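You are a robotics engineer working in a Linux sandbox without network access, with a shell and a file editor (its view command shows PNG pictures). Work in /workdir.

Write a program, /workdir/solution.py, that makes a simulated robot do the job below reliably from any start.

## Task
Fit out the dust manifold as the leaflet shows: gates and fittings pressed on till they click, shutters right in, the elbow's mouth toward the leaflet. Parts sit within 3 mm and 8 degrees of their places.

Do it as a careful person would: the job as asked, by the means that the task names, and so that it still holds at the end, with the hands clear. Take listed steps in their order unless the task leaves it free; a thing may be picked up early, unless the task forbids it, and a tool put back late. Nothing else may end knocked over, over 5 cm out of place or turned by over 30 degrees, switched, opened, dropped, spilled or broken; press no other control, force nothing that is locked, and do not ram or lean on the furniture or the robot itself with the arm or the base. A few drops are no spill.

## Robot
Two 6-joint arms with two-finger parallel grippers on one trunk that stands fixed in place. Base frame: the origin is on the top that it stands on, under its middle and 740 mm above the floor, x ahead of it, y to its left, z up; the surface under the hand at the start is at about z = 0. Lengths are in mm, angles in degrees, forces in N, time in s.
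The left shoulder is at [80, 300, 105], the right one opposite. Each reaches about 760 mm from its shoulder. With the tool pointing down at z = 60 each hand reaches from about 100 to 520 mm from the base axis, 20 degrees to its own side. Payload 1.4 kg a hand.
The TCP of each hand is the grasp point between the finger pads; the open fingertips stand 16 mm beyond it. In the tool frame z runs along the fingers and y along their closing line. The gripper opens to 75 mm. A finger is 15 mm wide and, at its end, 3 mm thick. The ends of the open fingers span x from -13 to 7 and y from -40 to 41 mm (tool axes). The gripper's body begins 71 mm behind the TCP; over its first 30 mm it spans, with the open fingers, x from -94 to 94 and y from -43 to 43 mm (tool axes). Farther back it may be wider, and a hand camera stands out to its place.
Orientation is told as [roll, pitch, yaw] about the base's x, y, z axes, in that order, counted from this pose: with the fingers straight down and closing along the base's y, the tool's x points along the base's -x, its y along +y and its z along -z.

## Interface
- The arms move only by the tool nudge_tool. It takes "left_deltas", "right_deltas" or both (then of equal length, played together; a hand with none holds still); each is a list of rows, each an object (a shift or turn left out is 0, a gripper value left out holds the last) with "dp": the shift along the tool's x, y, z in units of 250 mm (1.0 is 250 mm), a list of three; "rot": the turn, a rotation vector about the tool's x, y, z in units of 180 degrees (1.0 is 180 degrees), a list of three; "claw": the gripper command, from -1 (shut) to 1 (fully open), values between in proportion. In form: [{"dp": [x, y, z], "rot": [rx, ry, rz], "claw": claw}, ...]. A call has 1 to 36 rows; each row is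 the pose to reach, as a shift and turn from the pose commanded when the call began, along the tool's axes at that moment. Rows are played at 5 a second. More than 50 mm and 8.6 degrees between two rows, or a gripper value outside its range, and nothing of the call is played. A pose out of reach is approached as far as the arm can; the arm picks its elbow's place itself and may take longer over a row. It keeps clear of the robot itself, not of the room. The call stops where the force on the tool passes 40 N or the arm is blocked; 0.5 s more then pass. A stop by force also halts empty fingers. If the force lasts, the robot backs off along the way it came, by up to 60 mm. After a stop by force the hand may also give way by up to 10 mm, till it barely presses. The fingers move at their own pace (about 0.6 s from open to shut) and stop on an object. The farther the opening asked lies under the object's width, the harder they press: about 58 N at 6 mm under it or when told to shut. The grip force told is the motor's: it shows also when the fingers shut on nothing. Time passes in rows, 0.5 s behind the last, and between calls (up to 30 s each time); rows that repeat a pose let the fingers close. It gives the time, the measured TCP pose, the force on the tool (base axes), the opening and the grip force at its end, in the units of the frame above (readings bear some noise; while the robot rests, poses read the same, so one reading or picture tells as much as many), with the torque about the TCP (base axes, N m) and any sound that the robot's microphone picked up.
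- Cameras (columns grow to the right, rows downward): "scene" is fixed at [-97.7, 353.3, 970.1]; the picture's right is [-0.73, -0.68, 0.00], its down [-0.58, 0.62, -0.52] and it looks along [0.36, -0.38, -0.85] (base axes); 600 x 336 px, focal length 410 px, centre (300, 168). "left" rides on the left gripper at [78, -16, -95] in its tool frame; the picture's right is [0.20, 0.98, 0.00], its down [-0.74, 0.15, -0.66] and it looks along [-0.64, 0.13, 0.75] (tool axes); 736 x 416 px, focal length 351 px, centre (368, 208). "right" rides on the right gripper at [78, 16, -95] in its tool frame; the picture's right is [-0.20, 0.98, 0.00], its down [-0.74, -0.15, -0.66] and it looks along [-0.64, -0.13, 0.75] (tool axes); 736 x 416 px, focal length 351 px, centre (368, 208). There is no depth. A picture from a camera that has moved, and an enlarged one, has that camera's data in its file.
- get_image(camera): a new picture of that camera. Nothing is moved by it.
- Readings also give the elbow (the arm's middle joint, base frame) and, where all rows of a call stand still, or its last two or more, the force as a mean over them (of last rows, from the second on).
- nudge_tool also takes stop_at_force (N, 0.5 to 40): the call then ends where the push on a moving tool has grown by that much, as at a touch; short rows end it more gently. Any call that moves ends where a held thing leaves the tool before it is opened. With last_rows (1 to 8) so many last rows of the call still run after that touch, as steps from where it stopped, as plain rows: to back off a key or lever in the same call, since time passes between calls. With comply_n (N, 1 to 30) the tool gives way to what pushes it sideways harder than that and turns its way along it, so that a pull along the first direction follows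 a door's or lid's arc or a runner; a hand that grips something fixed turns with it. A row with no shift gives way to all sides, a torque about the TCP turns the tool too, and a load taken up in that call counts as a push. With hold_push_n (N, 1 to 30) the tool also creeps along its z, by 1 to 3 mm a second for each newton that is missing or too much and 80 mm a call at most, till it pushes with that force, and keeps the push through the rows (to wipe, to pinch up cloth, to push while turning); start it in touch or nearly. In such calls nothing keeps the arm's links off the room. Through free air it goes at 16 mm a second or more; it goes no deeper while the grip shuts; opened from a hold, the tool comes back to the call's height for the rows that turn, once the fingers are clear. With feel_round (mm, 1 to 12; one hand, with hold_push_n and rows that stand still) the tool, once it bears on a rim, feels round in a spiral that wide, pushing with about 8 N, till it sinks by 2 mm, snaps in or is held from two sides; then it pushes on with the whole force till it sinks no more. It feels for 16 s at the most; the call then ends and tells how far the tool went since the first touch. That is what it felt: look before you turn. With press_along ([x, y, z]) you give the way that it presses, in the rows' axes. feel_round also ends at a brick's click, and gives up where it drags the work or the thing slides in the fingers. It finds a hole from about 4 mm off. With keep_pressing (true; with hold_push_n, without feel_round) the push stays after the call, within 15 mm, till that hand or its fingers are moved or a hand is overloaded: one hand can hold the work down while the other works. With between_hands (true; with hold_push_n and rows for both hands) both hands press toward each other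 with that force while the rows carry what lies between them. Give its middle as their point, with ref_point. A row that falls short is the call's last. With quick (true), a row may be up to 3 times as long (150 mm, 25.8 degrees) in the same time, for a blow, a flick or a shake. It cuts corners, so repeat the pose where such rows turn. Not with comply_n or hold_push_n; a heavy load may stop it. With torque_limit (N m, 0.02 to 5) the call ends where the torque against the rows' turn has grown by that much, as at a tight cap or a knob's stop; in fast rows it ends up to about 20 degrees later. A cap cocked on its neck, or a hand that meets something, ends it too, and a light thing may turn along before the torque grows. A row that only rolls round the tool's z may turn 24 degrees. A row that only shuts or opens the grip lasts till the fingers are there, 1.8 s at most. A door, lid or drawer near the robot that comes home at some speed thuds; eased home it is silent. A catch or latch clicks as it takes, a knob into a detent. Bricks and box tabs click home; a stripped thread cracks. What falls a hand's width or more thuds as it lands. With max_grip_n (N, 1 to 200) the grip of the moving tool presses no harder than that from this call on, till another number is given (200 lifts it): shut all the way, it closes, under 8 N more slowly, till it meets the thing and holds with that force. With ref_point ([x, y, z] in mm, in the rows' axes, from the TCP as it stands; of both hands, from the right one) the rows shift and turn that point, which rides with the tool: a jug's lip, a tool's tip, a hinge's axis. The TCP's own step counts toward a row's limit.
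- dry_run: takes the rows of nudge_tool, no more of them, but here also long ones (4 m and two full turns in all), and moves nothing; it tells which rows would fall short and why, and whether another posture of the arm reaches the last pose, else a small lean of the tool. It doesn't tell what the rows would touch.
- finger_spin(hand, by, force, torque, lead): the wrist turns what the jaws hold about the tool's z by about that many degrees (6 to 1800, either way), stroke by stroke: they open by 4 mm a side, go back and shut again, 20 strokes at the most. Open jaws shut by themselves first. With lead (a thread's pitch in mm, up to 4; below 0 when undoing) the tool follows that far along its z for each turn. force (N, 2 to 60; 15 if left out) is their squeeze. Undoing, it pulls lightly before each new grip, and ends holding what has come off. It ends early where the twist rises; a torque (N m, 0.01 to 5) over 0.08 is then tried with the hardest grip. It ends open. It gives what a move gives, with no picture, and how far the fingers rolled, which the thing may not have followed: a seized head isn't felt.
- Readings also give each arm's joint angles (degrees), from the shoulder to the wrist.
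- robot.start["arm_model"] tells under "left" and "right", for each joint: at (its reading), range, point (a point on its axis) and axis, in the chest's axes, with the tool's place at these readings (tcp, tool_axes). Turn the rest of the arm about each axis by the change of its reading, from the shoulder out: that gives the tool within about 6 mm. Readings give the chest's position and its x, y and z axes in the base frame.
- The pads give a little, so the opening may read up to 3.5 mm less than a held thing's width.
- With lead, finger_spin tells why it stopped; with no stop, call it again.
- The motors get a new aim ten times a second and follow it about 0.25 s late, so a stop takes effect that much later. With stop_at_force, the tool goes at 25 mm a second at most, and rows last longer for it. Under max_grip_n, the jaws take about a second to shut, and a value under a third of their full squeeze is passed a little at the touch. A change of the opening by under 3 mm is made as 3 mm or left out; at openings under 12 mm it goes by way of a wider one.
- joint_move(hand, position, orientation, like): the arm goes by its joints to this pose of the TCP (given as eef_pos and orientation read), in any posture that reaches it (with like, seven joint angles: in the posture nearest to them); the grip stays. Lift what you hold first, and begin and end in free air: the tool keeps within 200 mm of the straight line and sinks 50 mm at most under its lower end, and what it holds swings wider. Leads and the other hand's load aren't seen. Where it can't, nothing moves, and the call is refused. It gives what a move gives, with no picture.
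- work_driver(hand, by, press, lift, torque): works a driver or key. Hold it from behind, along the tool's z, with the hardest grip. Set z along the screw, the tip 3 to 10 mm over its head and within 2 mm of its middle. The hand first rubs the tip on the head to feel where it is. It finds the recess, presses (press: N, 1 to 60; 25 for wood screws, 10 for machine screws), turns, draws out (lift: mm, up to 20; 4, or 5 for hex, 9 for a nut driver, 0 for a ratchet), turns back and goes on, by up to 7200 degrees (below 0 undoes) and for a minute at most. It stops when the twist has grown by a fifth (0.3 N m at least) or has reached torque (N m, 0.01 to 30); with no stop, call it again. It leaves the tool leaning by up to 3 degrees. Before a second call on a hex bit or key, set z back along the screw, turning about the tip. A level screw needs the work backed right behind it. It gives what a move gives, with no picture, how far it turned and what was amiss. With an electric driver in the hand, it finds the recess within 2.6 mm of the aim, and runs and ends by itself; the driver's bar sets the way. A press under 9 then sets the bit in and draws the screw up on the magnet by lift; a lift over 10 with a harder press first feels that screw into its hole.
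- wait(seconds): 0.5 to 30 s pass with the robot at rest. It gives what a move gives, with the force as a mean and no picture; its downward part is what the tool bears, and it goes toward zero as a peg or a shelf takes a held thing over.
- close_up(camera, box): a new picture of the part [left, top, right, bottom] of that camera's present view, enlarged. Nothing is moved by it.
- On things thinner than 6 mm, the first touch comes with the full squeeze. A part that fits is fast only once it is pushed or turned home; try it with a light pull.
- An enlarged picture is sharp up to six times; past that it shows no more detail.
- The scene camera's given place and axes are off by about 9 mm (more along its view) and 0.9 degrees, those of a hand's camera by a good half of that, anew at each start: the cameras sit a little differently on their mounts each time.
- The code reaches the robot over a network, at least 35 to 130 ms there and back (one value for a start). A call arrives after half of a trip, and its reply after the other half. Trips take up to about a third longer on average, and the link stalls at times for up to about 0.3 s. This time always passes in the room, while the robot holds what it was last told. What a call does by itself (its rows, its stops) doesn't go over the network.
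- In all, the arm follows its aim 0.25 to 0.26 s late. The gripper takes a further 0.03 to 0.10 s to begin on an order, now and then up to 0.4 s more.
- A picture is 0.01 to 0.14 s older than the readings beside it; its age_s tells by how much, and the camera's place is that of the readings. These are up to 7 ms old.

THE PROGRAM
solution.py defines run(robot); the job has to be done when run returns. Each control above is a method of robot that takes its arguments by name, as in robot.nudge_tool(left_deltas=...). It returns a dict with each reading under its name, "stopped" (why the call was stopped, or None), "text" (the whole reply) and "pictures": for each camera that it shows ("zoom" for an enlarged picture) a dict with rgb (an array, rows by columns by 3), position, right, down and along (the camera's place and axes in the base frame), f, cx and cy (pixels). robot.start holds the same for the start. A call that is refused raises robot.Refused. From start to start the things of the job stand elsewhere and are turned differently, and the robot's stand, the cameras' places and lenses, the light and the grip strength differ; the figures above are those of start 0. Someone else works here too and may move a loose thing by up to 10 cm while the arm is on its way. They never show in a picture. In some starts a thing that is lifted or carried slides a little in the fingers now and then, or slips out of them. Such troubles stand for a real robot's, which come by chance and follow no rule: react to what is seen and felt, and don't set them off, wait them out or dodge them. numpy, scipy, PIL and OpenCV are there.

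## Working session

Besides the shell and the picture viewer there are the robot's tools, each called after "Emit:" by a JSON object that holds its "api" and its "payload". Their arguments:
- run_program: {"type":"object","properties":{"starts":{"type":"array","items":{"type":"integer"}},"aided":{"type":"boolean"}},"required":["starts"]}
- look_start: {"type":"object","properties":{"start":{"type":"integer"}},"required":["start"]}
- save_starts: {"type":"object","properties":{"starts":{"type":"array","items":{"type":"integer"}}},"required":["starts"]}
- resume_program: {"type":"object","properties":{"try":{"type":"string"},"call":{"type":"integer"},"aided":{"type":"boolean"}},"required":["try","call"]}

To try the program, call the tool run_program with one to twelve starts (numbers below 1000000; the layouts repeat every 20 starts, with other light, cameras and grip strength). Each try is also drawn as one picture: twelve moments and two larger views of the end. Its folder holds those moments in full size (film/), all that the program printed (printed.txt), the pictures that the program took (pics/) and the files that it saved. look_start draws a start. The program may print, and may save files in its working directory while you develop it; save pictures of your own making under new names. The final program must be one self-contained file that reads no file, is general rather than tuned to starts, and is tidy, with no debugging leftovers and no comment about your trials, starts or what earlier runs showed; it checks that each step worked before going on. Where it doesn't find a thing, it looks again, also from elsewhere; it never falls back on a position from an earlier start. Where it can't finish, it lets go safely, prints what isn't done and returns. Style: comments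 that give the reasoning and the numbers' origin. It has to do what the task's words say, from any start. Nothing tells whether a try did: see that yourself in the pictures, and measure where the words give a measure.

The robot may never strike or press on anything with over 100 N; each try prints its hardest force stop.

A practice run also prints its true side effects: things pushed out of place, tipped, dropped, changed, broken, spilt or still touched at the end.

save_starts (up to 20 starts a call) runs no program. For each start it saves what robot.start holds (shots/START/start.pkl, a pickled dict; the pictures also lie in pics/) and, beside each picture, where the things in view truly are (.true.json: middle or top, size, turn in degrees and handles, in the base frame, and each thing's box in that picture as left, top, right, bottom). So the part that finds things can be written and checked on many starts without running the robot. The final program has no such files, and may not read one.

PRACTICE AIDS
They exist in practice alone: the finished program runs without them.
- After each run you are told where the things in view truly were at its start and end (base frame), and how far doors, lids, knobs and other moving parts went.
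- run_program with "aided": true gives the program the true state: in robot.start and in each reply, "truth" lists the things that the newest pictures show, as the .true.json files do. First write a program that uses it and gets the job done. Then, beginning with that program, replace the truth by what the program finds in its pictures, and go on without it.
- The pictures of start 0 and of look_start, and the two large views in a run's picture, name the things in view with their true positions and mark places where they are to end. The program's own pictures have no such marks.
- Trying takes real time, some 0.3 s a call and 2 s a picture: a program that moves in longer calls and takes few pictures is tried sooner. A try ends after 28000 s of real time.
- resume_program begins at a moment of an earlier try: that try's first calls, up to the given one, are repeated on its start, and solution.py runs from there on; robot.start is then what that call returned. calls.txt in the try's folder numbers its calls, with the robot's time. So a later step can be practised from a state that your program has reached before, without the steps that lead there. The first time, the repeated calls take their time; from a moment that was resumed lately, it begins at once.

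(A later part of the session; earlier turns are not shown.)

```bash
cd /workdir; cat s/60_table.py s/35_things.py
```

```text
# ---------------------------------------------------------------------------------------------
# What stands on the table, and ways for the arms past it.

HOME = np.array([25.0, -15, 85, 75, 0, 0])      # high and drawn in, the hand over the table's near corner
TRUNK = [drum(60, 0, 80), box(-260, 30, -35, 35, 0, 800)]
MANIFOLD = [box(-42, 42, -185, 185, 0, DECK), box(-58.4, 58.4, -185, 185, 0, 10), box(-26, 26, -230, -185, 0, DECK)]
LEAFLET = [box(-3, 150, -214, 214, -80, 310)]
ANY_LEAFLET = placed(shift(72, 0, 0) @ ry(30), [box(0, 130, -285, 285, -60, 335)])      # until it is found
# Round the manifold's part of the bench: the wall, and other people's work to the right and to the left.
SURROUNDINGS = [box(300, 400, -1200, 1200, 0, 900), box(-240, 110, -1200, -495, 0, 22), box(-330, 300, -1200, -665, 0, 300),
                box(-330, 300, 630, 1200, 0, 30), box(-330, 300, 820, 1200, 0, 300)]
UNSEEN = [box(430, 900, -520, 400, 0, 290), box(0, 900, -700, 700, 0, 70)]         # until the manifold is found
CRUISE, BERTH = 65.0, 18.0                      # least height and clearance on the way from place to place


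class Part:
    """A part of the job. Loose, it has a pose, or None while that isn't known; fitted, it has a seat on the manifold."""

    def __init__(self, kind, colour, ports):
        self.kind, self.colour, self.ports = kind, colour, ports        # the ports that it may go to
        self.move = self.seat = self.pose = self.last_place = None      # the move is the one that fitted it
        self.failed = []                                                # grips that didn't come off
        self.forget()

    @property
    def fitted(self):
        return self.seat is not None

    @property
    def port(self):
        return self.move.port if self.fitted else None

    def forget(self):
        if self.pose is not None:
            self.last_place = apply(self.pose, self.kind.mesh.middle)
        self.pose, self.merit = None, 0.0           # the merit tells how well the pictures bear out the pose
        self.facing_known = self.kind.name != 'gate'

    def __str__(self):
        return f'{self.colour} {self.kind.name}'


class Table:
    def __init__(self, arms, calibration, parts):
        self.arms, self.calibration, self.parts = arms, calibration, parts
        self.leaflet, self.random = ANY_LEAFLET, np.random.default_rng(0)

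    @property
    def manifold(self):
        return self.calibration.manifold

    def other(self, arm):
        return self.arms[arm is self.arms[0]]

    def pose_of(self, part):
        return self.manifold @ part.seat if part.fitted else part.pose

    def at_port(self, colour):
        return [part for part in self.parts if part.port == colour]

    def loose(self):
        return [part for part in self.parts if not part.fitted and all(arm.part is not part for arm in self.arms)]

    def standing(self, without=()):
        there = [part for part in self.parts if part.fitted] + [part for part in self.loose() if part.pose is not None]
        return [part for part in there if part not in without]

    def fixtures(self):
        if not self.calibration.sightings:
            return TRUNK + UNSEEN
        collars = [solid for colour in PORTS for solid in placed(port(colour), [drum(24.7, 0, RING)])]
        return TRUNK + placed(self.manifold, MANIFOLD + collars + self.leaflet + SURROUNDINGS)

    def part_solids(self, without=()):
        return [solid for part in self.standing(without) for solid in placed(self.pose_of(part), part.kind.solids)]

    def solids(self, arm, without=(), parked=False):
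        """All that this arm could meet; parked tells that the other arm will have gone home by then."""
        other = self.other(arm)
        near, far = arm_solids(other.side, home(other) if parked else other.q)
        return self.fixtures() + near + far + self.part_solids(without)

    def gaps(self, arm, qs, hand, solids, floor=0.0):
        """At each of these joint angles, how far the arm and the balls on its hand stay from everything."""
        qs = np.atleast_2d(qs)
        riding = carried(tool_pose(arm.side, qs), hand)
        balls = np.concatenate([riding, arm_balls(arm.side, qs)], axis=1)
        own = [clearance(arm_solids(arm.side, q)[0], r).min() for q, r in zip(qs, riding)]
        balls[..., 3] += max(0, 24 - 8 * self.calibration.count(arm))       # uncalibrated, it may be centimetres off
        return np.min([clearance(solids, balls).min(1), (balls[..., 2] - balls[..., 3]).min(1) - floor, own], axis=0)

    def route(self, arm, goal, berth):
        """Joint angles to pass on the way to goal: up, across and down again. None if there is no way."""
        hand, solids, start = hand_balls(arm), self.solids(arm), arm.q

        def clear(a, b, least=berth, floor=CRUISE - BERTH):
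            return self.gaps(arm, spaced(arm.side, a, b, 14), hand, solids, floor).min() >= least

        def ways_up(q):
            # Turning the shoulder alone lifts the hand nearly straight, and never runs the wrist into its stop.
            least = min(self.gaps(arm, q, hand, solids)[0], 8) - 1.5
            radius = max(norm(tool_pose(arm.side, q)[:2, 3] - (60, 300 * arm.side)), 200)
            ups = [q - (0, np.degrees(rise / radius), 0, 0, 0, 0) for rise in (0, 35, 70, 110, 170)]
            others = [q + self.random.normal((0, -6, -10, 0, 0, 0), (6, 8, 10, 12, 8, 8)) for _ in range(30)]
            usable = (up for up in ups + others if arm.margin(up) > -2 and clear(up, up) and clear(q, up, least, 0))
            return list(itertools.islice(usable, 4))

        if norm(between(arm.tool, tool_pose(arm.side, goal))[:3]) < 60 and np.abs(goal - start).max() < 25:
            if clear(start, goal, min(self.gaps(arm, [start, goal], hand, solids).min(), 8) - 1.5, 0):
                return [goal]
        leaving, arriving = ways_up(start), ways_up(goal)
        pairs = sorted(((i + j, i, j) for i in range(len(leaving)) for j in range(len(arriving))))
        for _, i, j in pairs:
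            if clear(leaving[i], arriving[j]):
                return [leaving[i], arriving[j], goal]
        for _ in range(40 if pairs else 0):
            a, b = leaving[self.random.integers(len(leaving))], arriving[self.random.integers(len(arriving))]
            via = (a + b) / 2 + self.random.normal((0, -15, -5, 0, 0, 0), (15, 15, 20, 20, 20, 20))
            if arm.margin(via) > 3 and clear(a, via) and clear(via, b):
                return [a, via, b, goal]
        return None

    def go(self, arm, goal):
        """Move there if there is a way; the narrower, the slower. The arm halts at bends, for its lag would cut them."""
        for berth in (BERTH, BERTH / 2):
            route = self.route(arm, goal, berth)
            for q in route or []:
                if norm((q - arm.q) * LEVER) > 4:
                    arm.follow([q], 30 * berth / BERTH, learn=False)
            if route:
                return True
        return False

    def lookouts(self, arm, targets, distances, steepest=90, flattest=45, count=2500):
        """Joint angles, drawn at random, that turn the camera to one of the targets from a safe place."""
        def draw(low, high):
            return self.random.uniform(low, high, count)
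        at = targets[self.random.integers(len(targets), size=count)]
        # The gripper fills the picture's lower middle, so the target is put 12 degrees over the centre.
        camera = (shift(*at.T) @ rz(draw(-180, 180)) @ ry(90 - draw(flattest, steepest)) @ rx(180) @ rz(draw(-180, 180))
                  @ shift(0, 0, -draw(*distances)) @ rx(-12))
        tools = camera @ inv(arm.mount)
        qs = joint_angles(arm.side, tools)
        inside = (np.abs(tools[:, 1, 3]) < 580) & (tools[:, 0, 3] > 90) & (tools[:, 2, 3] > CRUISE + 25)
        return qs[inside & (arm.margin(qs) > 4) & (np.abs(qs[:, 4]) < 60)]

    def in_sight(self, arm, qs, points, reach=0.0, solids=None):
        """Which points the camera would show from each of qs, with reach mm of the table round them."""
        cameras = tool_pose(arm.side, qs) @ arm.mount
        lens, seen = arm.lens_now(), True
        for step in [(0, 0, 0)] + [(reach, 0, 0), (-reach, 0, 0), (0, reach, 0), (0, -reach, 0)] * (reach > 0):
            c = apply(inv(cameras), points + step)
            seen = seen & (c[..., 2] > 60) & lens.shows(lens.pixels(c))
        if solids is not None:
            for row, q, camera in zip(seen, qs, cameras):
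                row[row] = ~screened(solids + arm_solids(arm.side, q)[0], camera[:3, 3], points[row])
        return seen


def home(arm):
    return HOME * (arm.side, 1, 1, 1, 1, 1)


def hand_balls(arm):
    balls = gripper_balls(arm.side, arm.opening)
    return balls if arm.part is None else np.r_[balls, carried(arm.grip, arm.part.kind.balls)]


# ---------------------------------------------------------------------------------------------
# The things of the job. Their sizes were measured in close-up pictures. Each part's frame has z
# up and x toward the leaflet when the part is fitted, and its origin at the part's foot.

PORTS = ('red', 'yellow', 'green', 'blue')      # from the robot's left to its right
PITCH, DECK, RING = 90.0, 56.5, 15.8            # between ports; the manifold's top; a port's collar
GATE_BODY, GATE_TOP, SLOT = (15.1, 31.9), 49.25, 23.3
CHAMFER = 1.2


def rim(inner, outer, z):
    return [(outer, z - CHAMFER), (outer - CHAMFER, z), (inner + CHAMFER, z), (inner, z - CHAMFER)]


def socket(depth):
    """The profile of a fitting's foot, from its inner roof round to its outer wall."""
    return [(0, depth), (20.4, depth), (20.4, CHAMFER), (20.4 + CHAMFER, 0), (24.5 - CHAMFER, 0), (24.5, CHAMFER)]


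def port(colour):
    return shift(0, (1.5 - PORTS.index(colour)) * PITCH, DECK)


def collar_skin():
    return lathe([(24.7, 0)] + rim(19.7, 24.7, RING) + [(19.7, 1.8)])


def manifold_mesh():
    mesh = Mesh(block(-42, 42, -185, 185, 10, DECK), block(-58.4, 58.4, -185, 185, 2, 10),
                *[moved(port(colour), collar_skin()) for colour in PORTS])
    mesh.middle = np.array([0, 0, DECK])
    return mesh


def gate_mesh():
    def ring(x, half_width, z0, z1):
        return [(x, -half_width, z0), (x, half_width, z0), (x, half_width, z1), (x, -half_width, z1)]
    throat = (23.4, SLOT - 2.4, SLOT + 2.4)
    body = loft([ring(-18, *throat), ring(-28.6, *throat), ring(-30, 24.6, SLOT - 3.75, SLOT + 3.75),
                 ring(-30, 28, *GATE_BODY), ring(30, 28, *GATE_BODY)], caps=True)
    upper = [(20.05, GATE_BODY[1])] + rim(16, 20.05, GATE_TOP) + [(16, GATE_BODY[1])]
    lower = [(16, GATE_BODY[0])] + [(r, -z) for r, z in rim(16, 20.05, 0)[::-1]] + [(20.05, GATE_BODY[0])]
    return Mesh(body, lathe(upper), lathe(lower))


ELBOW_BEND, ELBOW_AXIS, ELBOW_MOUTH = 30.6, 52.0, 44.1


def elbow_bend(degrees):
    return shift(ELBOW_BEND, 0, ELBOW_AXIS - ELBOW_BEND) @ ry(degrees) @ shift(-ELBOW_BEND, 0, 0)


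def elbow_mesh():
    mouth = shift(ELBOW_MOUTH, 0, ELBOW_AXIS) @ ry(90)
    rings = [circle(22.5, 20, 32)] + [apply(elbow_bend(a), circle(22.5, 0, 32)) for a in np.linspace(0, 90, 11)]
    rings += [apply(mouth, circle(r, z, 32)) for r, z in ((22.5, -0.8), (21.7, 0), (18.8, 0), (18, -0.8), (18, -7.5), (0, -7.5))]
    return Mesh(lathe(socket(18) + [(24.5, 18.8), (23.3, 20), (22.5, 20)]), loft(rings))


def grips(width, centre, turns, leans, frame=np.eye(4), tips=None, past=8, fits=False):
    """Tool poses in a part's frame: (pose, width of what is gripped, lean, fit to put the part in by).

    The fingers close along y turned by each of turns, and lean from straight down toward x. Their
    tips reach so far past the centre, which is raised, if tips is given, till they end at that height.
    """
    found = []
    for lean in leans:
        s, c = np.sin(np.radians(lean)), np.cos(np.radians(lean))
        z = centre[2] if tips is None else tips + past * c + max(8 * s, -3 * s)
        found += [(frame @ shift(centre[0], centre[1], z) @ rz(a) @ ry(-lean) @ DOWN @ shift(1, 0, past - 16), width, lean, fits)
                  for a in turns]
    return found


class Kind:
    """One kind of part: how it looks, what room it takes, how it can lie, and how it can be gripped."""

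    def __init__(self, name, mesh, solids, rests, holds, is_round=False, rock=0):
        self.name, self.mesh, self.solids, self.is_round = name, mesh, solids, is_round
        # Each rest is a pose on the table, with the part's middle over the origin.
        self.rests = []
        for R in rests:
            x, y, _ = apply(R, mesh.middle)
            self.rests.append(shift(-x, -y, -apply(R, mesh.corners)[:, 2].min()) @ R)
        spaced = np.unique(np.floor(mesh.at / 9), axis=0, return_index=True)[1]
        self.balls = np.c_[mesh.at[spaced], np.zeros(len(spaced))]
        holds = [hold for hold in holds if self.can_reach(*hold[:2])]
        self.grip, self.width, self.lean, self.fits = (np.array(column) for column in zip(*holds))
        # A hand that has stood a part up would lie too flat to reach the table. So it lets go with the
        # part tipped on its rim by rock degrees, well short of its balance, and the part settles by itself.
        self.sideways = self.grip[:, 2, 2] > -0.68
        ways = unit(self.grip[:, :3, 2] * (1, 1, 0)) * self.sideways[:, None]
        self.tipped = np.array([twist(np.r_[0, 0, 0, -way[1], way[0], 0] * rock, 23.3 * way) for way in ways])
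        hands = np.array([[carried(grip, gripper_balls(side, opening_for(width))) for grip, width, _, _ in holds] for side in (1, -1)])
        self.scraping = (hands[0, ..., 2].min(1) < 1) & ~self.sideways      # grips with the fingertips on the table
        self.over_table = []                                                # for each rest, arm and grip
        for i, rest in enumerate(self.rests):
            heights = apply(rest if i else rest @ self.tipped, hands[..., :3])[..., 2] - hands[..., 3]
            level = np.abs(self.grip[:, :3, 1] @ rest[2, :3]) < 0.45
            self.over_table.append(level & ((heights - 8 * (hands[..., 3] > 0)).min(2) > np.where(self.scraping & (i == 0), -3, 3)))

    def rest_of(self, pose):
        return int(np.argmax([rest[2, :3] @ pose[2, :3] for rest in self.rests]))

    def can_reach(self, grip, width):
        """Whether the open fingers get to a grip, and can shut there, without meeting the part elsewhere."""
        way = grip @ shift(0, 0, -np.array([0, 10, 25, 45]))
        return (clearance(self.solids, carried(way, gripper_balls(1, opening_for(width)))).min() > 1
                and clearance(self.solids, carried(grip, gripper_balls(1, width))).min() > -1.5)


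def opening_for(width):
    return min(75.0, width + 20)


ALL_ROUND, SQUARE = range(0, 360, 15), (0, 90, 180, 270)
UPRIGHT = np.eye(4)


def both_ways(*leans):
    return sorted({way * lean for lean in leans for way in (1, -1)})


def make_kinds():
    leans = (-40, -32, -22, -12, 0, 12, 22, 30, 37, 45)
    collar = grips(49, (0, 0, 0), ALL_ROUND, leans, tips=4.5, fits=True)
    gate = Kind('gate', gate_mesh(), [box(-30, 30, -28, 28, *GATE_BODY), drum(20, 0, GATE_TOP)], [UPRIGHT],
                grips(56, (0, 0, 0), [0], leans, tips=12, fits=True)
                + grips(40, (0, 0, 0), ALL_ROUND, leans, tips=GATE_BODY[1] + 2.5))
    shutter = Kind('shutter', Mesh(block(0, 76, -23, 23, 0, 4), block(0, 12, -12.8, 12.8, 4, 20)),
                   [box(0, 76, -23, 23, 0, 4), box(0, 12, -12.8, 12.8, 4, 20)], [UPRIGHT],
                   grips(25.6, (6, 0, 0), [0], leans, tips=9, fits=True) + grips(25.6, (6, 0, 0), [180], leans, tips=9)
                   + grips(12, (6, 0, 0), (90, 270), leans, tips=8) + grips(46, (42, 0, 0), (0, 180), (-22, -10, 0, 10, 22), tips=-1))
    cap = Kind('cap', Mesh(lathe(socket(18) + [(24.5, 22.8), (23.3, 24), (0, 24)])), [drum(24.5, 0, 24)],
               [UPRIGHT], collar, is_round=True)
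    ribs = [(r, z + rise) for z in np.arange(25.5, 50, 6) for r, rise in ((22, -1.6), (23.7, -0.8), (23.7, 0.8), (22, 1.6))]
    cuff_profile = [(18.2, 18)] + socket(18)[1:] + [(24.5, 18.8), (23.3, 20), (22, 20)] + ribs + rim(18.2, 22, 54) + [(18.2, 18)]
    cuff = Kind('cuff', Mesh(lathe(cuff_profile, 32)), [drum(24.5, 0, 20), drum(23.4, 0, 54)], [UPRIGHT],
                collar + grips(47, (0, 0, 42), range(0, 360, 30), leans), is_round=True)
    reducer_profile = socket(18) + [(24.5, 20), (14, 42.4), (14, 62), (11, 62), (11, 42), (0, 42)]
    # Askew by the cone's 25 degrees, one pad lies flat on the cone and the other takes the foot's rim.
    askew = [hold for way in (25, -25) for roll in (-17, -9, 0, 9, 17) for hold in
             grips(53, (0, 0, 0), [0], (135, 142, 146, 150), frame=shift(0, 0, 13) @ rz(roll) @ rx(way), past=3)]
    reducer = Kind('reducer', Mesh(lathe(reducer_profile)), [drum(24.5, 0, 22), drum(22, 22, 29), drum(18.5, 29, 37), drum(14, 37, 62)],
                   [UPRIGHT, ry(104)],
                   collar + grips(28, (0, 0, 53), (0, 180), both_ways(58, 66, 74, 82, 92, 104, 120, 135, 150), past=6)
                   + grips(49, (0, 0, 11), (-20, 0, 20, 160, 180, 200), both_ways(56, 65, 77, 90, 104, 120, 135, 143, 150, 157), past=5)
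                   + grips(62, (0, 31, 0), (0, 180), both_ways(0, 15, 30, 42, 50), frame=rz(-90) @ rx(90), past=4) + askew,
                   is_round=True, rock=22)
    leg = shift(0, 0, ELBOW_AXIS) @ ry(90)
    elbow_solids = [drum(24.5, 0, 20)] + placed(leg, [drum(22.5, 28, ELBOW_MOUTH)])
    for a in range(9, 90, 18):
        elbow_solids += placed(elbow_bend(a), [drum(22.5, -7, 7)])
    sideways = both_ways(52, 56, 60, 64, 68, 76, 88, 99, 110, 122, 133, 143)
    elbow = Kind('elbow', elbow_mesh(), elbow_solids, [UPRIGHT, rx(-99) @ rz(-11), rx(99) @ rz(11)],
                 grips(49, (0, 0, 0), (-30, -15, 0, 15, 30, 180), leans, tips=4.5, fits=True)
                 + grips(66.2, (11, 0, 33), (90, 270), sideways) + grips(49, (0, 0, 9), (90, 270), sideways)
                 + grips(45, (0, 0, 36), (90, 270), sideways, frame=leg), rock=12)
    return {kind.name: kind for kind in (gate, shutter, cap, cuff, reducer, elbow)}
```

```bash
cd /workdir; cat s/70_scout.py s/47_parts.py
```

```text
# ---------------------------------------------------------------------------------------------
# Looking round: first for the manifold, which also calibrates the arms, then for the parts.

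LEAST_MERIT, SURE_MERIT = 0.4, 0.62     # wood and shadows reach about 0.4, parts in plain view 0.6 to 1.2


def grid(x0, x1, y0, y1, step, z=0.0):
    return lattice(np.arange(x0, x1 + 1, step), np.arange(y0, y1 + 1, step), z)


class Scout(Table):
    def __init__(self, arms, parts):
        super().__init__(arms, Calibration(arms), parts)
        self.mesh, self.sightings = manifold_mesh(), []

    def go_home(self, arm):
        if norm((arm.q - home(arm)) * LEVER) > 40 and not self.go(arm, home(arm)):
            raise Setback(f'the {arm.name} arm finds no way home')

    def go_to_best(self, arm, qs, merits):
        """Move to the best of these joint angles that is clear of everything and has a way to it."""
        self.go_home(self.other(arm))
        hand, solids = hand_balls(arm), self.solids(arm)
        order = [i for i in np.argsort(-merits)[:60] if merits[i] > 0]
        roomy = (qs[i] for i in order if self.gaps(arm, qs[i], hand, solids, CRUISE - BERTH)[0] > BERTH + 12)
        return any(self.go(arm, q) for q in itertools.islice(roomy, 6))

    def calibrate(self):
        """Show the manifold to each camera from several postures, as unlike each other as can be."""
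        places = grid(380, 470, -300, 150, 45)          # where it may stand: ahead, within both arms' reach
        rows = (places[:, None] + COLLARS).reshape(-1, 3)
        untried = np.ones(len(places))
        for arm in self.arms * 6:
            qs = self.lookouts(arm, places, (360, 520), flattest=40)
            whole = self.covers(arm, qs, rows, farthest=580).reshape(len(qs), -1, 4).all(2)
            if self.go_to_best(arm, qs, whole @ untried) and self.sight_manifold(arm):
                break
            untried[self.covers(arm, arm.q[None], rows, farthest=580).reshape(-1, 4).all(1)] *= 0.1
        else:
            raise Hopeless('the manifold was not found')
        for arm in self.arms:
            tried = [s[1] for s in self.calibration.sightings if self.arms[s[0]] is arm] or [home(arm)]
            while self.calibration.count(arm) < 5 and len(tried) < 12:
                collars = apply(self.manifold, COLLARS)
                qs = self.lookouts(arm, collars[1:3], (230, 440), flattest=38, count=5000)
                qs = qs[self.in_sight(arm, qs, collars, 45, placed(self.manifold, self.leaflet)).all(1)]
                unlike = norm((qs[:, None] - np.array(tried)) * (1, 1, 1, 1, 1, 0.5)).min(1)
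                far = norm((tool_pose(arm.side, qs) @ arm.mount)[:, :3, 3] - collars.mean(0))
                if self.go_to_best(arm, qs, unlike / far):
                    self.sight_manifold(arm)
                tried.append(arm.q)
            if self.calibration.count(arm) < 3:
                raise Hopeless(f'the {arm.name} camera could not be calibrated')
        self.leaflet = placed(find_leaflet(self.sightings), LEAFLET)

    def sight_manifold(self, arm):
        fit = find_manifold(arm.look(), self.mesh)
        if fit and fit.score > 0.33:
            self.calibration.add(arm, fit)
            self.sightings.append(fit)
            return True
        return False

    def search(self, parts):
        """Look over the table for these parts, first where they were last, till they are found or all has been seen."""
        cells = apply(self.manifold, grid(-480, 240, -480, 560, 40, 15.0))
        cells = cells[clearance(self.fixed_ground(), np.c_[cells, np.zeros(len(cells))]) > 20]
        worth = np.ones(len(cells))
        for part in parts:
            if part.last_place is not None:
                worth += 40 * np.exp(-(norm((cells - part.last_place)[:, :2]) / 110) ** 2)
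        for _ in range(16):
            if all(part.merit > SURE_MERIT for part in parts) or worth.sum() < 4:
                break
            offers = []
            for arm in self.arms:
                qs = self.lookouts(arm, cells[self.random.choice(len(cells), 300, p=worth / worth.sum())], (280, 430), flattest=55)
                qs = qs[np.argsort(-(self.covers(arm, qs, cells) @ worth))[:60]]
                merits = self.covers(arm, qs, cells, self.solids(arm, self.loose(), parked=True)) @ worth
                offers.append((merits.max(initial=0) * (1 if norm(arm.q - home(arm)) < 10 else 1.5), arm, qs, merits))
            _, arm, qs, merits = max(offers, key=lambda offer: offer[0])
            if self.go_to_best(arm, qs, merits):
                self.notice(arm, arm.look())
                shown = self.covers(arm, arm.q[None], cells, self.solids(arm, self.loose()))[0]
                worth[shown] = np.maximum(worth[shown] / 5 - 1, 0)

    def fixed_ground(self):
        feet = [solid for arm in self.arms for solid in arm_solids(arm.side, home(arm))[0][:2]]
        return self.fixtures() + feet

    def covers(self, arm, qs, cells, solids=None, farthest=520):
        """Which cells the camera would show whole, from near enough and steeply enough to tell the parts."""
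        sight = (tool_pose(arm.side, qs) @ arm.mount)[:, None, :3, 3] - cells
        return self.in_sight(arm, qs, cells, 40, solids) & (norm(sight) < farthest) & (sight[..., 2] > 0.6 * norm(sight))

    def sight_parts(self, arm, view):
        """The loose parts that a picture shows, as (kind, colour, fit), the surest first."""
        loose, eye = self.loose(), view.pose[:3, 3]
        uv = np.dstack(np.meshgrid(*(np.arange(2.0, size, 4) for size in view.size)))
        ground = view.on_level(uv.reshape(-1, 2), 10).reshape(uv.shape[:2] + (3,))
        free = view.shows(uv) & (norm(ground - eye) < 640) & (eye[2] > 0.3 * norm(ground - eye))
        free[free] = ~screened(self.solids(arm, loose) + arm_solids(arm.side, arm.q)[0], eye, ground[free])
        if free.sum() < 400:
            return []
        tints, found = Tints(view, uv[free]), []
        free = cv2.resize(free.astype(np.uint8), view.size.tolist(), interpolation=cv2.INTER_NEAREST) & (view.blind == 0)
        for colour, kind in {part.colour: part.kind for part in loose}.items():
            evidence = (2 * tints.masks[colour].astype(np.float32) - 1) * free
            for seed in seeds(view, evidence > 0):
                fit = identify(view, tints, evidence, seed, kind, colour)
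                if fit and fit.merit > LEAST_MERIT:
                    found.append((kind, colour, fit))
        kept = []
        for kind, colour, fit in sorted(found, key=lambda sight: -sight[2].merit):
            if all(norm(apply(fit.pose, kind.mesh.middle) - apply(f.pose, k.mesh.middle)) > 38 for k, _, f in kept):
                kept.append((kind, colour, fit))
        return kept

    def notice(self, arm, view):
        """Bring the loose parts' poses up to date with a picture. Tells which parts it showed."""
        seen, strangers = [], []
        for kind, colour, fit in self.sight_parts(arm, view):
            same = [part for part in self.loose() if part.colour == colour and part not in seen and part.pose is not None
                    and norm(between(part.pose, fit.pose, kind.mesh.middle)[:3]) < 30]
            if same:
                self.revise(same[0], fit)
                seen.append(same[0])
            else:
                strangers.append((colour, fit))
        for part in self.standing(seen):
            middle = apply(self.pose_of(part), part.kind.mesh.middle)
            if not part.fitted and self.covers(arm, arm.q[None], middle[None], self.solids(arm, [part]))[0, 0]:
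                part.merit /= 2
                if part.merit < 0.25:
                    part.forget()
        for colour, fit in strangers:
            part = min((part for part in self.loose() if part.colour == colour and part not in seen),
                       key=lambda part: part.merit, default=None)
            if part and fit.merit > part.merit:
                part.forget()
                self.revise(part, fit)
                seen.append(part)
        return seen

    def revise(self, part, fit):
        """Take over a new fit of a part, unless it is a poor one that disagrees with a better."""
        pose = fit.pose
        if part.kind.name == 'gate' and part.pose is not None:
            pose = min(pose @ rz(np.array(SQUARE)), key=lambda P: norm(rotvec(P @ inv(part.pose))))
        alike = part.pose is not None and is_alike(part.kind, pose, part.pose, 15, 15)
        if alike or fit.merit > min(part.merit, SURE_MERIT):
            if not alike:
                part.forget()
            part.pose, part.merit = pose if part.facing_known else fit.pose, max(part.merit, fit.merit)

    def visit(self, point, without, merit, *ranges):
        """Bring whichever camera can get the better view to look at a point; merit rates the camera's places. Gives the arm."""
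        offers = []
        for arm in self.arms:
            qs = self.lookouts(arm, point[None], *ranges, count=6000)
            qs = qs[self.in_sight(arm, qs, point[None], 45, self.solids(arm, without, parked=True))[:, 0]]
            merits = merit((tool_pose(arm.side, qs) @ arm.mount)[:, :3, 3])
            offers.append((merits.max(initial=0) + 0.1 * (norm(arm.q - home(arm)) > 10), arm, qs, merits))
        return next((arm for _, arm, qs, merits in sorted(offers, key=lambda offer: -offer[0]) if self.go_to_best(arm, qs, merits)), None)

    def inspect(self, part):
        """Look at a gate's sides, low and close, till one of them shows the slot."""
        for quarter in (0, 0, 90, 0, 90):
            def squarely(eyes):
                eyes = apply(inv(part.pose @ rz(quarter)), eyes) - (0, 0, SLOT)
                return np.abs(unit(eyes)[:, 0]) - norm(eyes) / 1000
            arm = self.visit(apply(part.pose, part.kind.mesh.middle), [part], squarely, (170, 420), 55, 22)
            if arm:
                if part not in self.notice(arm, arm.look()):
                    raise Setback(f'the {part} is not where it was')
                self.find_slot(part, arm.look(apply(part.pose, part.kind.mesh.middle), 50))
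            if part.facing_known:
                return
        raise Setback(f'the slot of the {part} cannot be made out')

    def find_slot(self, part, view):
        """Set a gate's pose so that its slot is at -x. That is one of its two shorter sides; the other is plain."""
        fits = [best_fit(view, part.kind.mesh, part.pose @ rz(a), (4, 4, 3, 1, 1, 5), (2, 1.3, 0.9, 0.6, 0.4), hops=1) for a in (0, 90)]
        pose = max(fits, key=lambda fit: fit.outline).pose
        if apply(inv(pose), view.pose[:3, 3])[0] > 0:
            pose = pose @ rz(180)
        lines = slot_lines(view, pose)
        dbg('slot', part, [round(f.outline, 2) for f in fits], lines, view.n)
        if lines is not None:
            part.pose, part.facing_known = pose if lines > 0.11 else pose @ rz(180), True


# ---------------------------------------------------------------------------------------------
# Finding loose parts: first by colour and shape, then by their edges.

class Tints:
    """A view's colours as logarithms, counted from the table's; that cancels the light and the colour cast."""

    def __init__(self, view, table):
        r, g, b = cv2.split(np.log(view.image + 6))
        layers = np.dstack([(r + g + b) / 3, r - g, b - g])
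        self.light, red, blue = cv2.split(layers - np.median(view.lookup(layers, table), axis=0))
        # The wood is yellowish, so all that is white, grey or black comes out about 0.2 bluer.
        plain = (np.abs(blue - red - 0.235) < 0.165) & (blue > -0.02)
        self.masks = {'red': (red > 0.35) & (blue > -0.25), 'orange': (red > 0.35) & (blue < -0.33),
                      'yellow': (np.abs(red - 0.12) < 0.23) & (blue < -0.35), 'green': (red < -0.2) & (blue < -0.08),
                      'blue': (blue - red > 0.42) & (blue > 0.25), 'white': plain, 'steel': plain, 'grey': plain,
                      'black': (plain & (self.light < -0.3)) | ((np.hypot(red, blue) < 0.3) & (self.light < -0.8))}


LIGHTNESS = {'black': (-3, -0.5), 'grey': (-0.95, 0.15), 'white': (-0.3, 2), 'steel': (-0.7, 2)}     # against the table
CELL = 2.5                                      # mm; shapes are compared at this grain


def seeds(view, mask):
    """Pixels that lie deep inside patches of the mask, at least a part's width apart."""
    mask = cv2.morphologyEx(mask.astype(np.uint8), cv2.MORPH_CLOSE, np.ones((5, 5), np.uint8))
    depth, found = cv2.distanceTransform(mask, cv2.DIST_L2, 3), []
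    for _ in range(16):
        _, deepest, _, uv = cv2.minMaxLoc(depth)
        if deepest < 5:
            break
        point = view.on_level(np.array([uv], float), 20)[0]
        scale = view.f / max(apply(inv(view.pose), point)[2], 60)
        cv2.circle(depth, uv, int(max(42 * scale, deepest)), 0, -1)
        if 8 < deepest / scale < 48:
            found.append(np.array(uv, float))
    return found


def shape_matches(view, evidence, uv, kind):
    """(overlap, pose) for each way that the kind can lie near this pixel, the best first.

    evidence is 1 where the picture has the part's colour, -1 where it hasn't, and 0 where that is unknown.
    """
    step = CELL * view.f / apply(inv(view.pose), view.on_level(uv[None], 20)[0])[2]
    patch = cv2.warpAffine(cv2.GaussianBlur(evidence, (0, 0), step / 2.5), np.c_[np.eye(2) * step, uv - 44 * step], (89, 89),
                           flags=cv2.INTER_LINEAR | cv2.WARP_INVERSE_MAP)
    found = []
    for rest in kind.rests:
        height = apply(rest, kind.mesh.middle)[2]
        x, y, _ = view.on_level(uv[None], height)[0]
        for yaw in [0] if kind.is_round and abs(rest[2, 2]) > 0.99 else range(0, 360, 12):
            cells = np.round((view.project(apply(shift(x, y, 0) @ rz(yaw) @ rest, kind.mesh.at)) - uv) / step) + 31
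            shape = np.zeros((63, 63), np.uint8)
            shape[tuple(np.clip(cells, 0, 62).astype(int).T[::-1])] = 1
            shape = cv2.morphologyEx(shape, cv2.MORPH_CLOSE, np.ones((3, 3), np.uint8))
            shape = cv2.dilate(shape, np.ones((3, 3), np.uint8))
            cv2.drawContours(shape, cv2.findContours(shape, cv2.RETR_EXTERNAL, cv2.CHAIN_APPROX_NONE)[0], -1, 1, -1)
            inside, fringe = cv2.erode(shape, np.ones((5, 5), np.uint8)), cv2.dilate(shape, np.ones((3, 3), np.uint8)) - cv2.erode(shape, np.ones((3, 3), np.uint8))
            kernel = (inside / max(inside.sum(), 1) - fringe / fringe.sum()).astype(np.float32) / 2
            _, overlap, _, at = cv2.minMaxLoc(cv2.matchTemplate(patch, kernel, cv2.TM_CCORR))
            there = view.on_level((uv + (np.array(at) - 13) * step)[None], height)[0]
            found.append((overlap, shift(there[0], there[1], 0) @ rz(yaw) @ rest))
    return sorted(found, key=lambda match: -match[0])


def is_alike(kind, A, B, mm, degrees):
    """Whether two poses of a part are nearly the same; a round part may be turned about its axis."""
    change = between(A, B, kind.mesh.middle)
    angle = np.degrees(np.arccos(min(1, A[:3, 2] @ B[:3, 2]))) if kind.is_round else norm(change[3:])
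    return norm(change[:3]) < mm and angle < degrees


def identify(view, tints, evidence, uv, kind, colour):
    """The best fit of this kind of part near the pixel, with its merit; None if nothing like it is there."""
    matches, guesses = shape_matches(view, evidence, uv, kind), []
    for overlap, pose in matches:
        if overlap > max(0.5, matches[0][0] - 0.15) and not any(is_alike(kind, pose, other, 99, 40) for _, other in guesses):
            guesses.append((overlap, pose))
    best, (darkest, lightest) = None, LIGHTNESS.get(colour, (-9, 9))
    for overlap, pose in guesses[:5]:
        corners = view.project(apply(pose, kind.mesh.corners))
        spots = corners + np.linspace(0.3, 1, 8)[:, None, None] * (corners.mean(0) - corners)
        if darkest < np.percentile(view.lookup(tints.light, spots), 60) < lightest:
            fit = best_fit(view, kind.mesh, pose, (5, 5, 2.5, 1.2, 1.2, 10), (3, 2, 1.3, 0.9, 0.6, 0.45), hops=1)
            fit.merit = 2 * overlap * fit.quality
            if fit.count and (best is None or fit.merit > best.merit):
                best = fit
    return best


def slot_lines(view, pose):
    """The contrast of level lines on a gate's side at -x, or None where the view doesn't show that side well."""
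    z, y = np.meshgrid(np.arange(SLOT - 6, SLOT + 6, 0.25), np.arange(-20.0, 21))
    uv = view.project(apply(pose, np.c_[np.full(y.size, -30), y.ravel(), z.ravel()])).reshape(y.shape + (2,))
    shown = view.shows(uv).all(1)
    if shown.sum() < 15 or unit(apply(inv(pose), view.pose[:3, 3]) - (-30, 0, SLOT))[0] > -0.4:
        return None
    profile = np.log(cv2.remap(view.image, uv[shown].astype(np.float32), None, cv2.INTER_LINEAR).max(2).mean(0) + 6)
    return np.ptp(profile - np.polyval(np.polyfit(z[0], profile, 1), z[0]))
```

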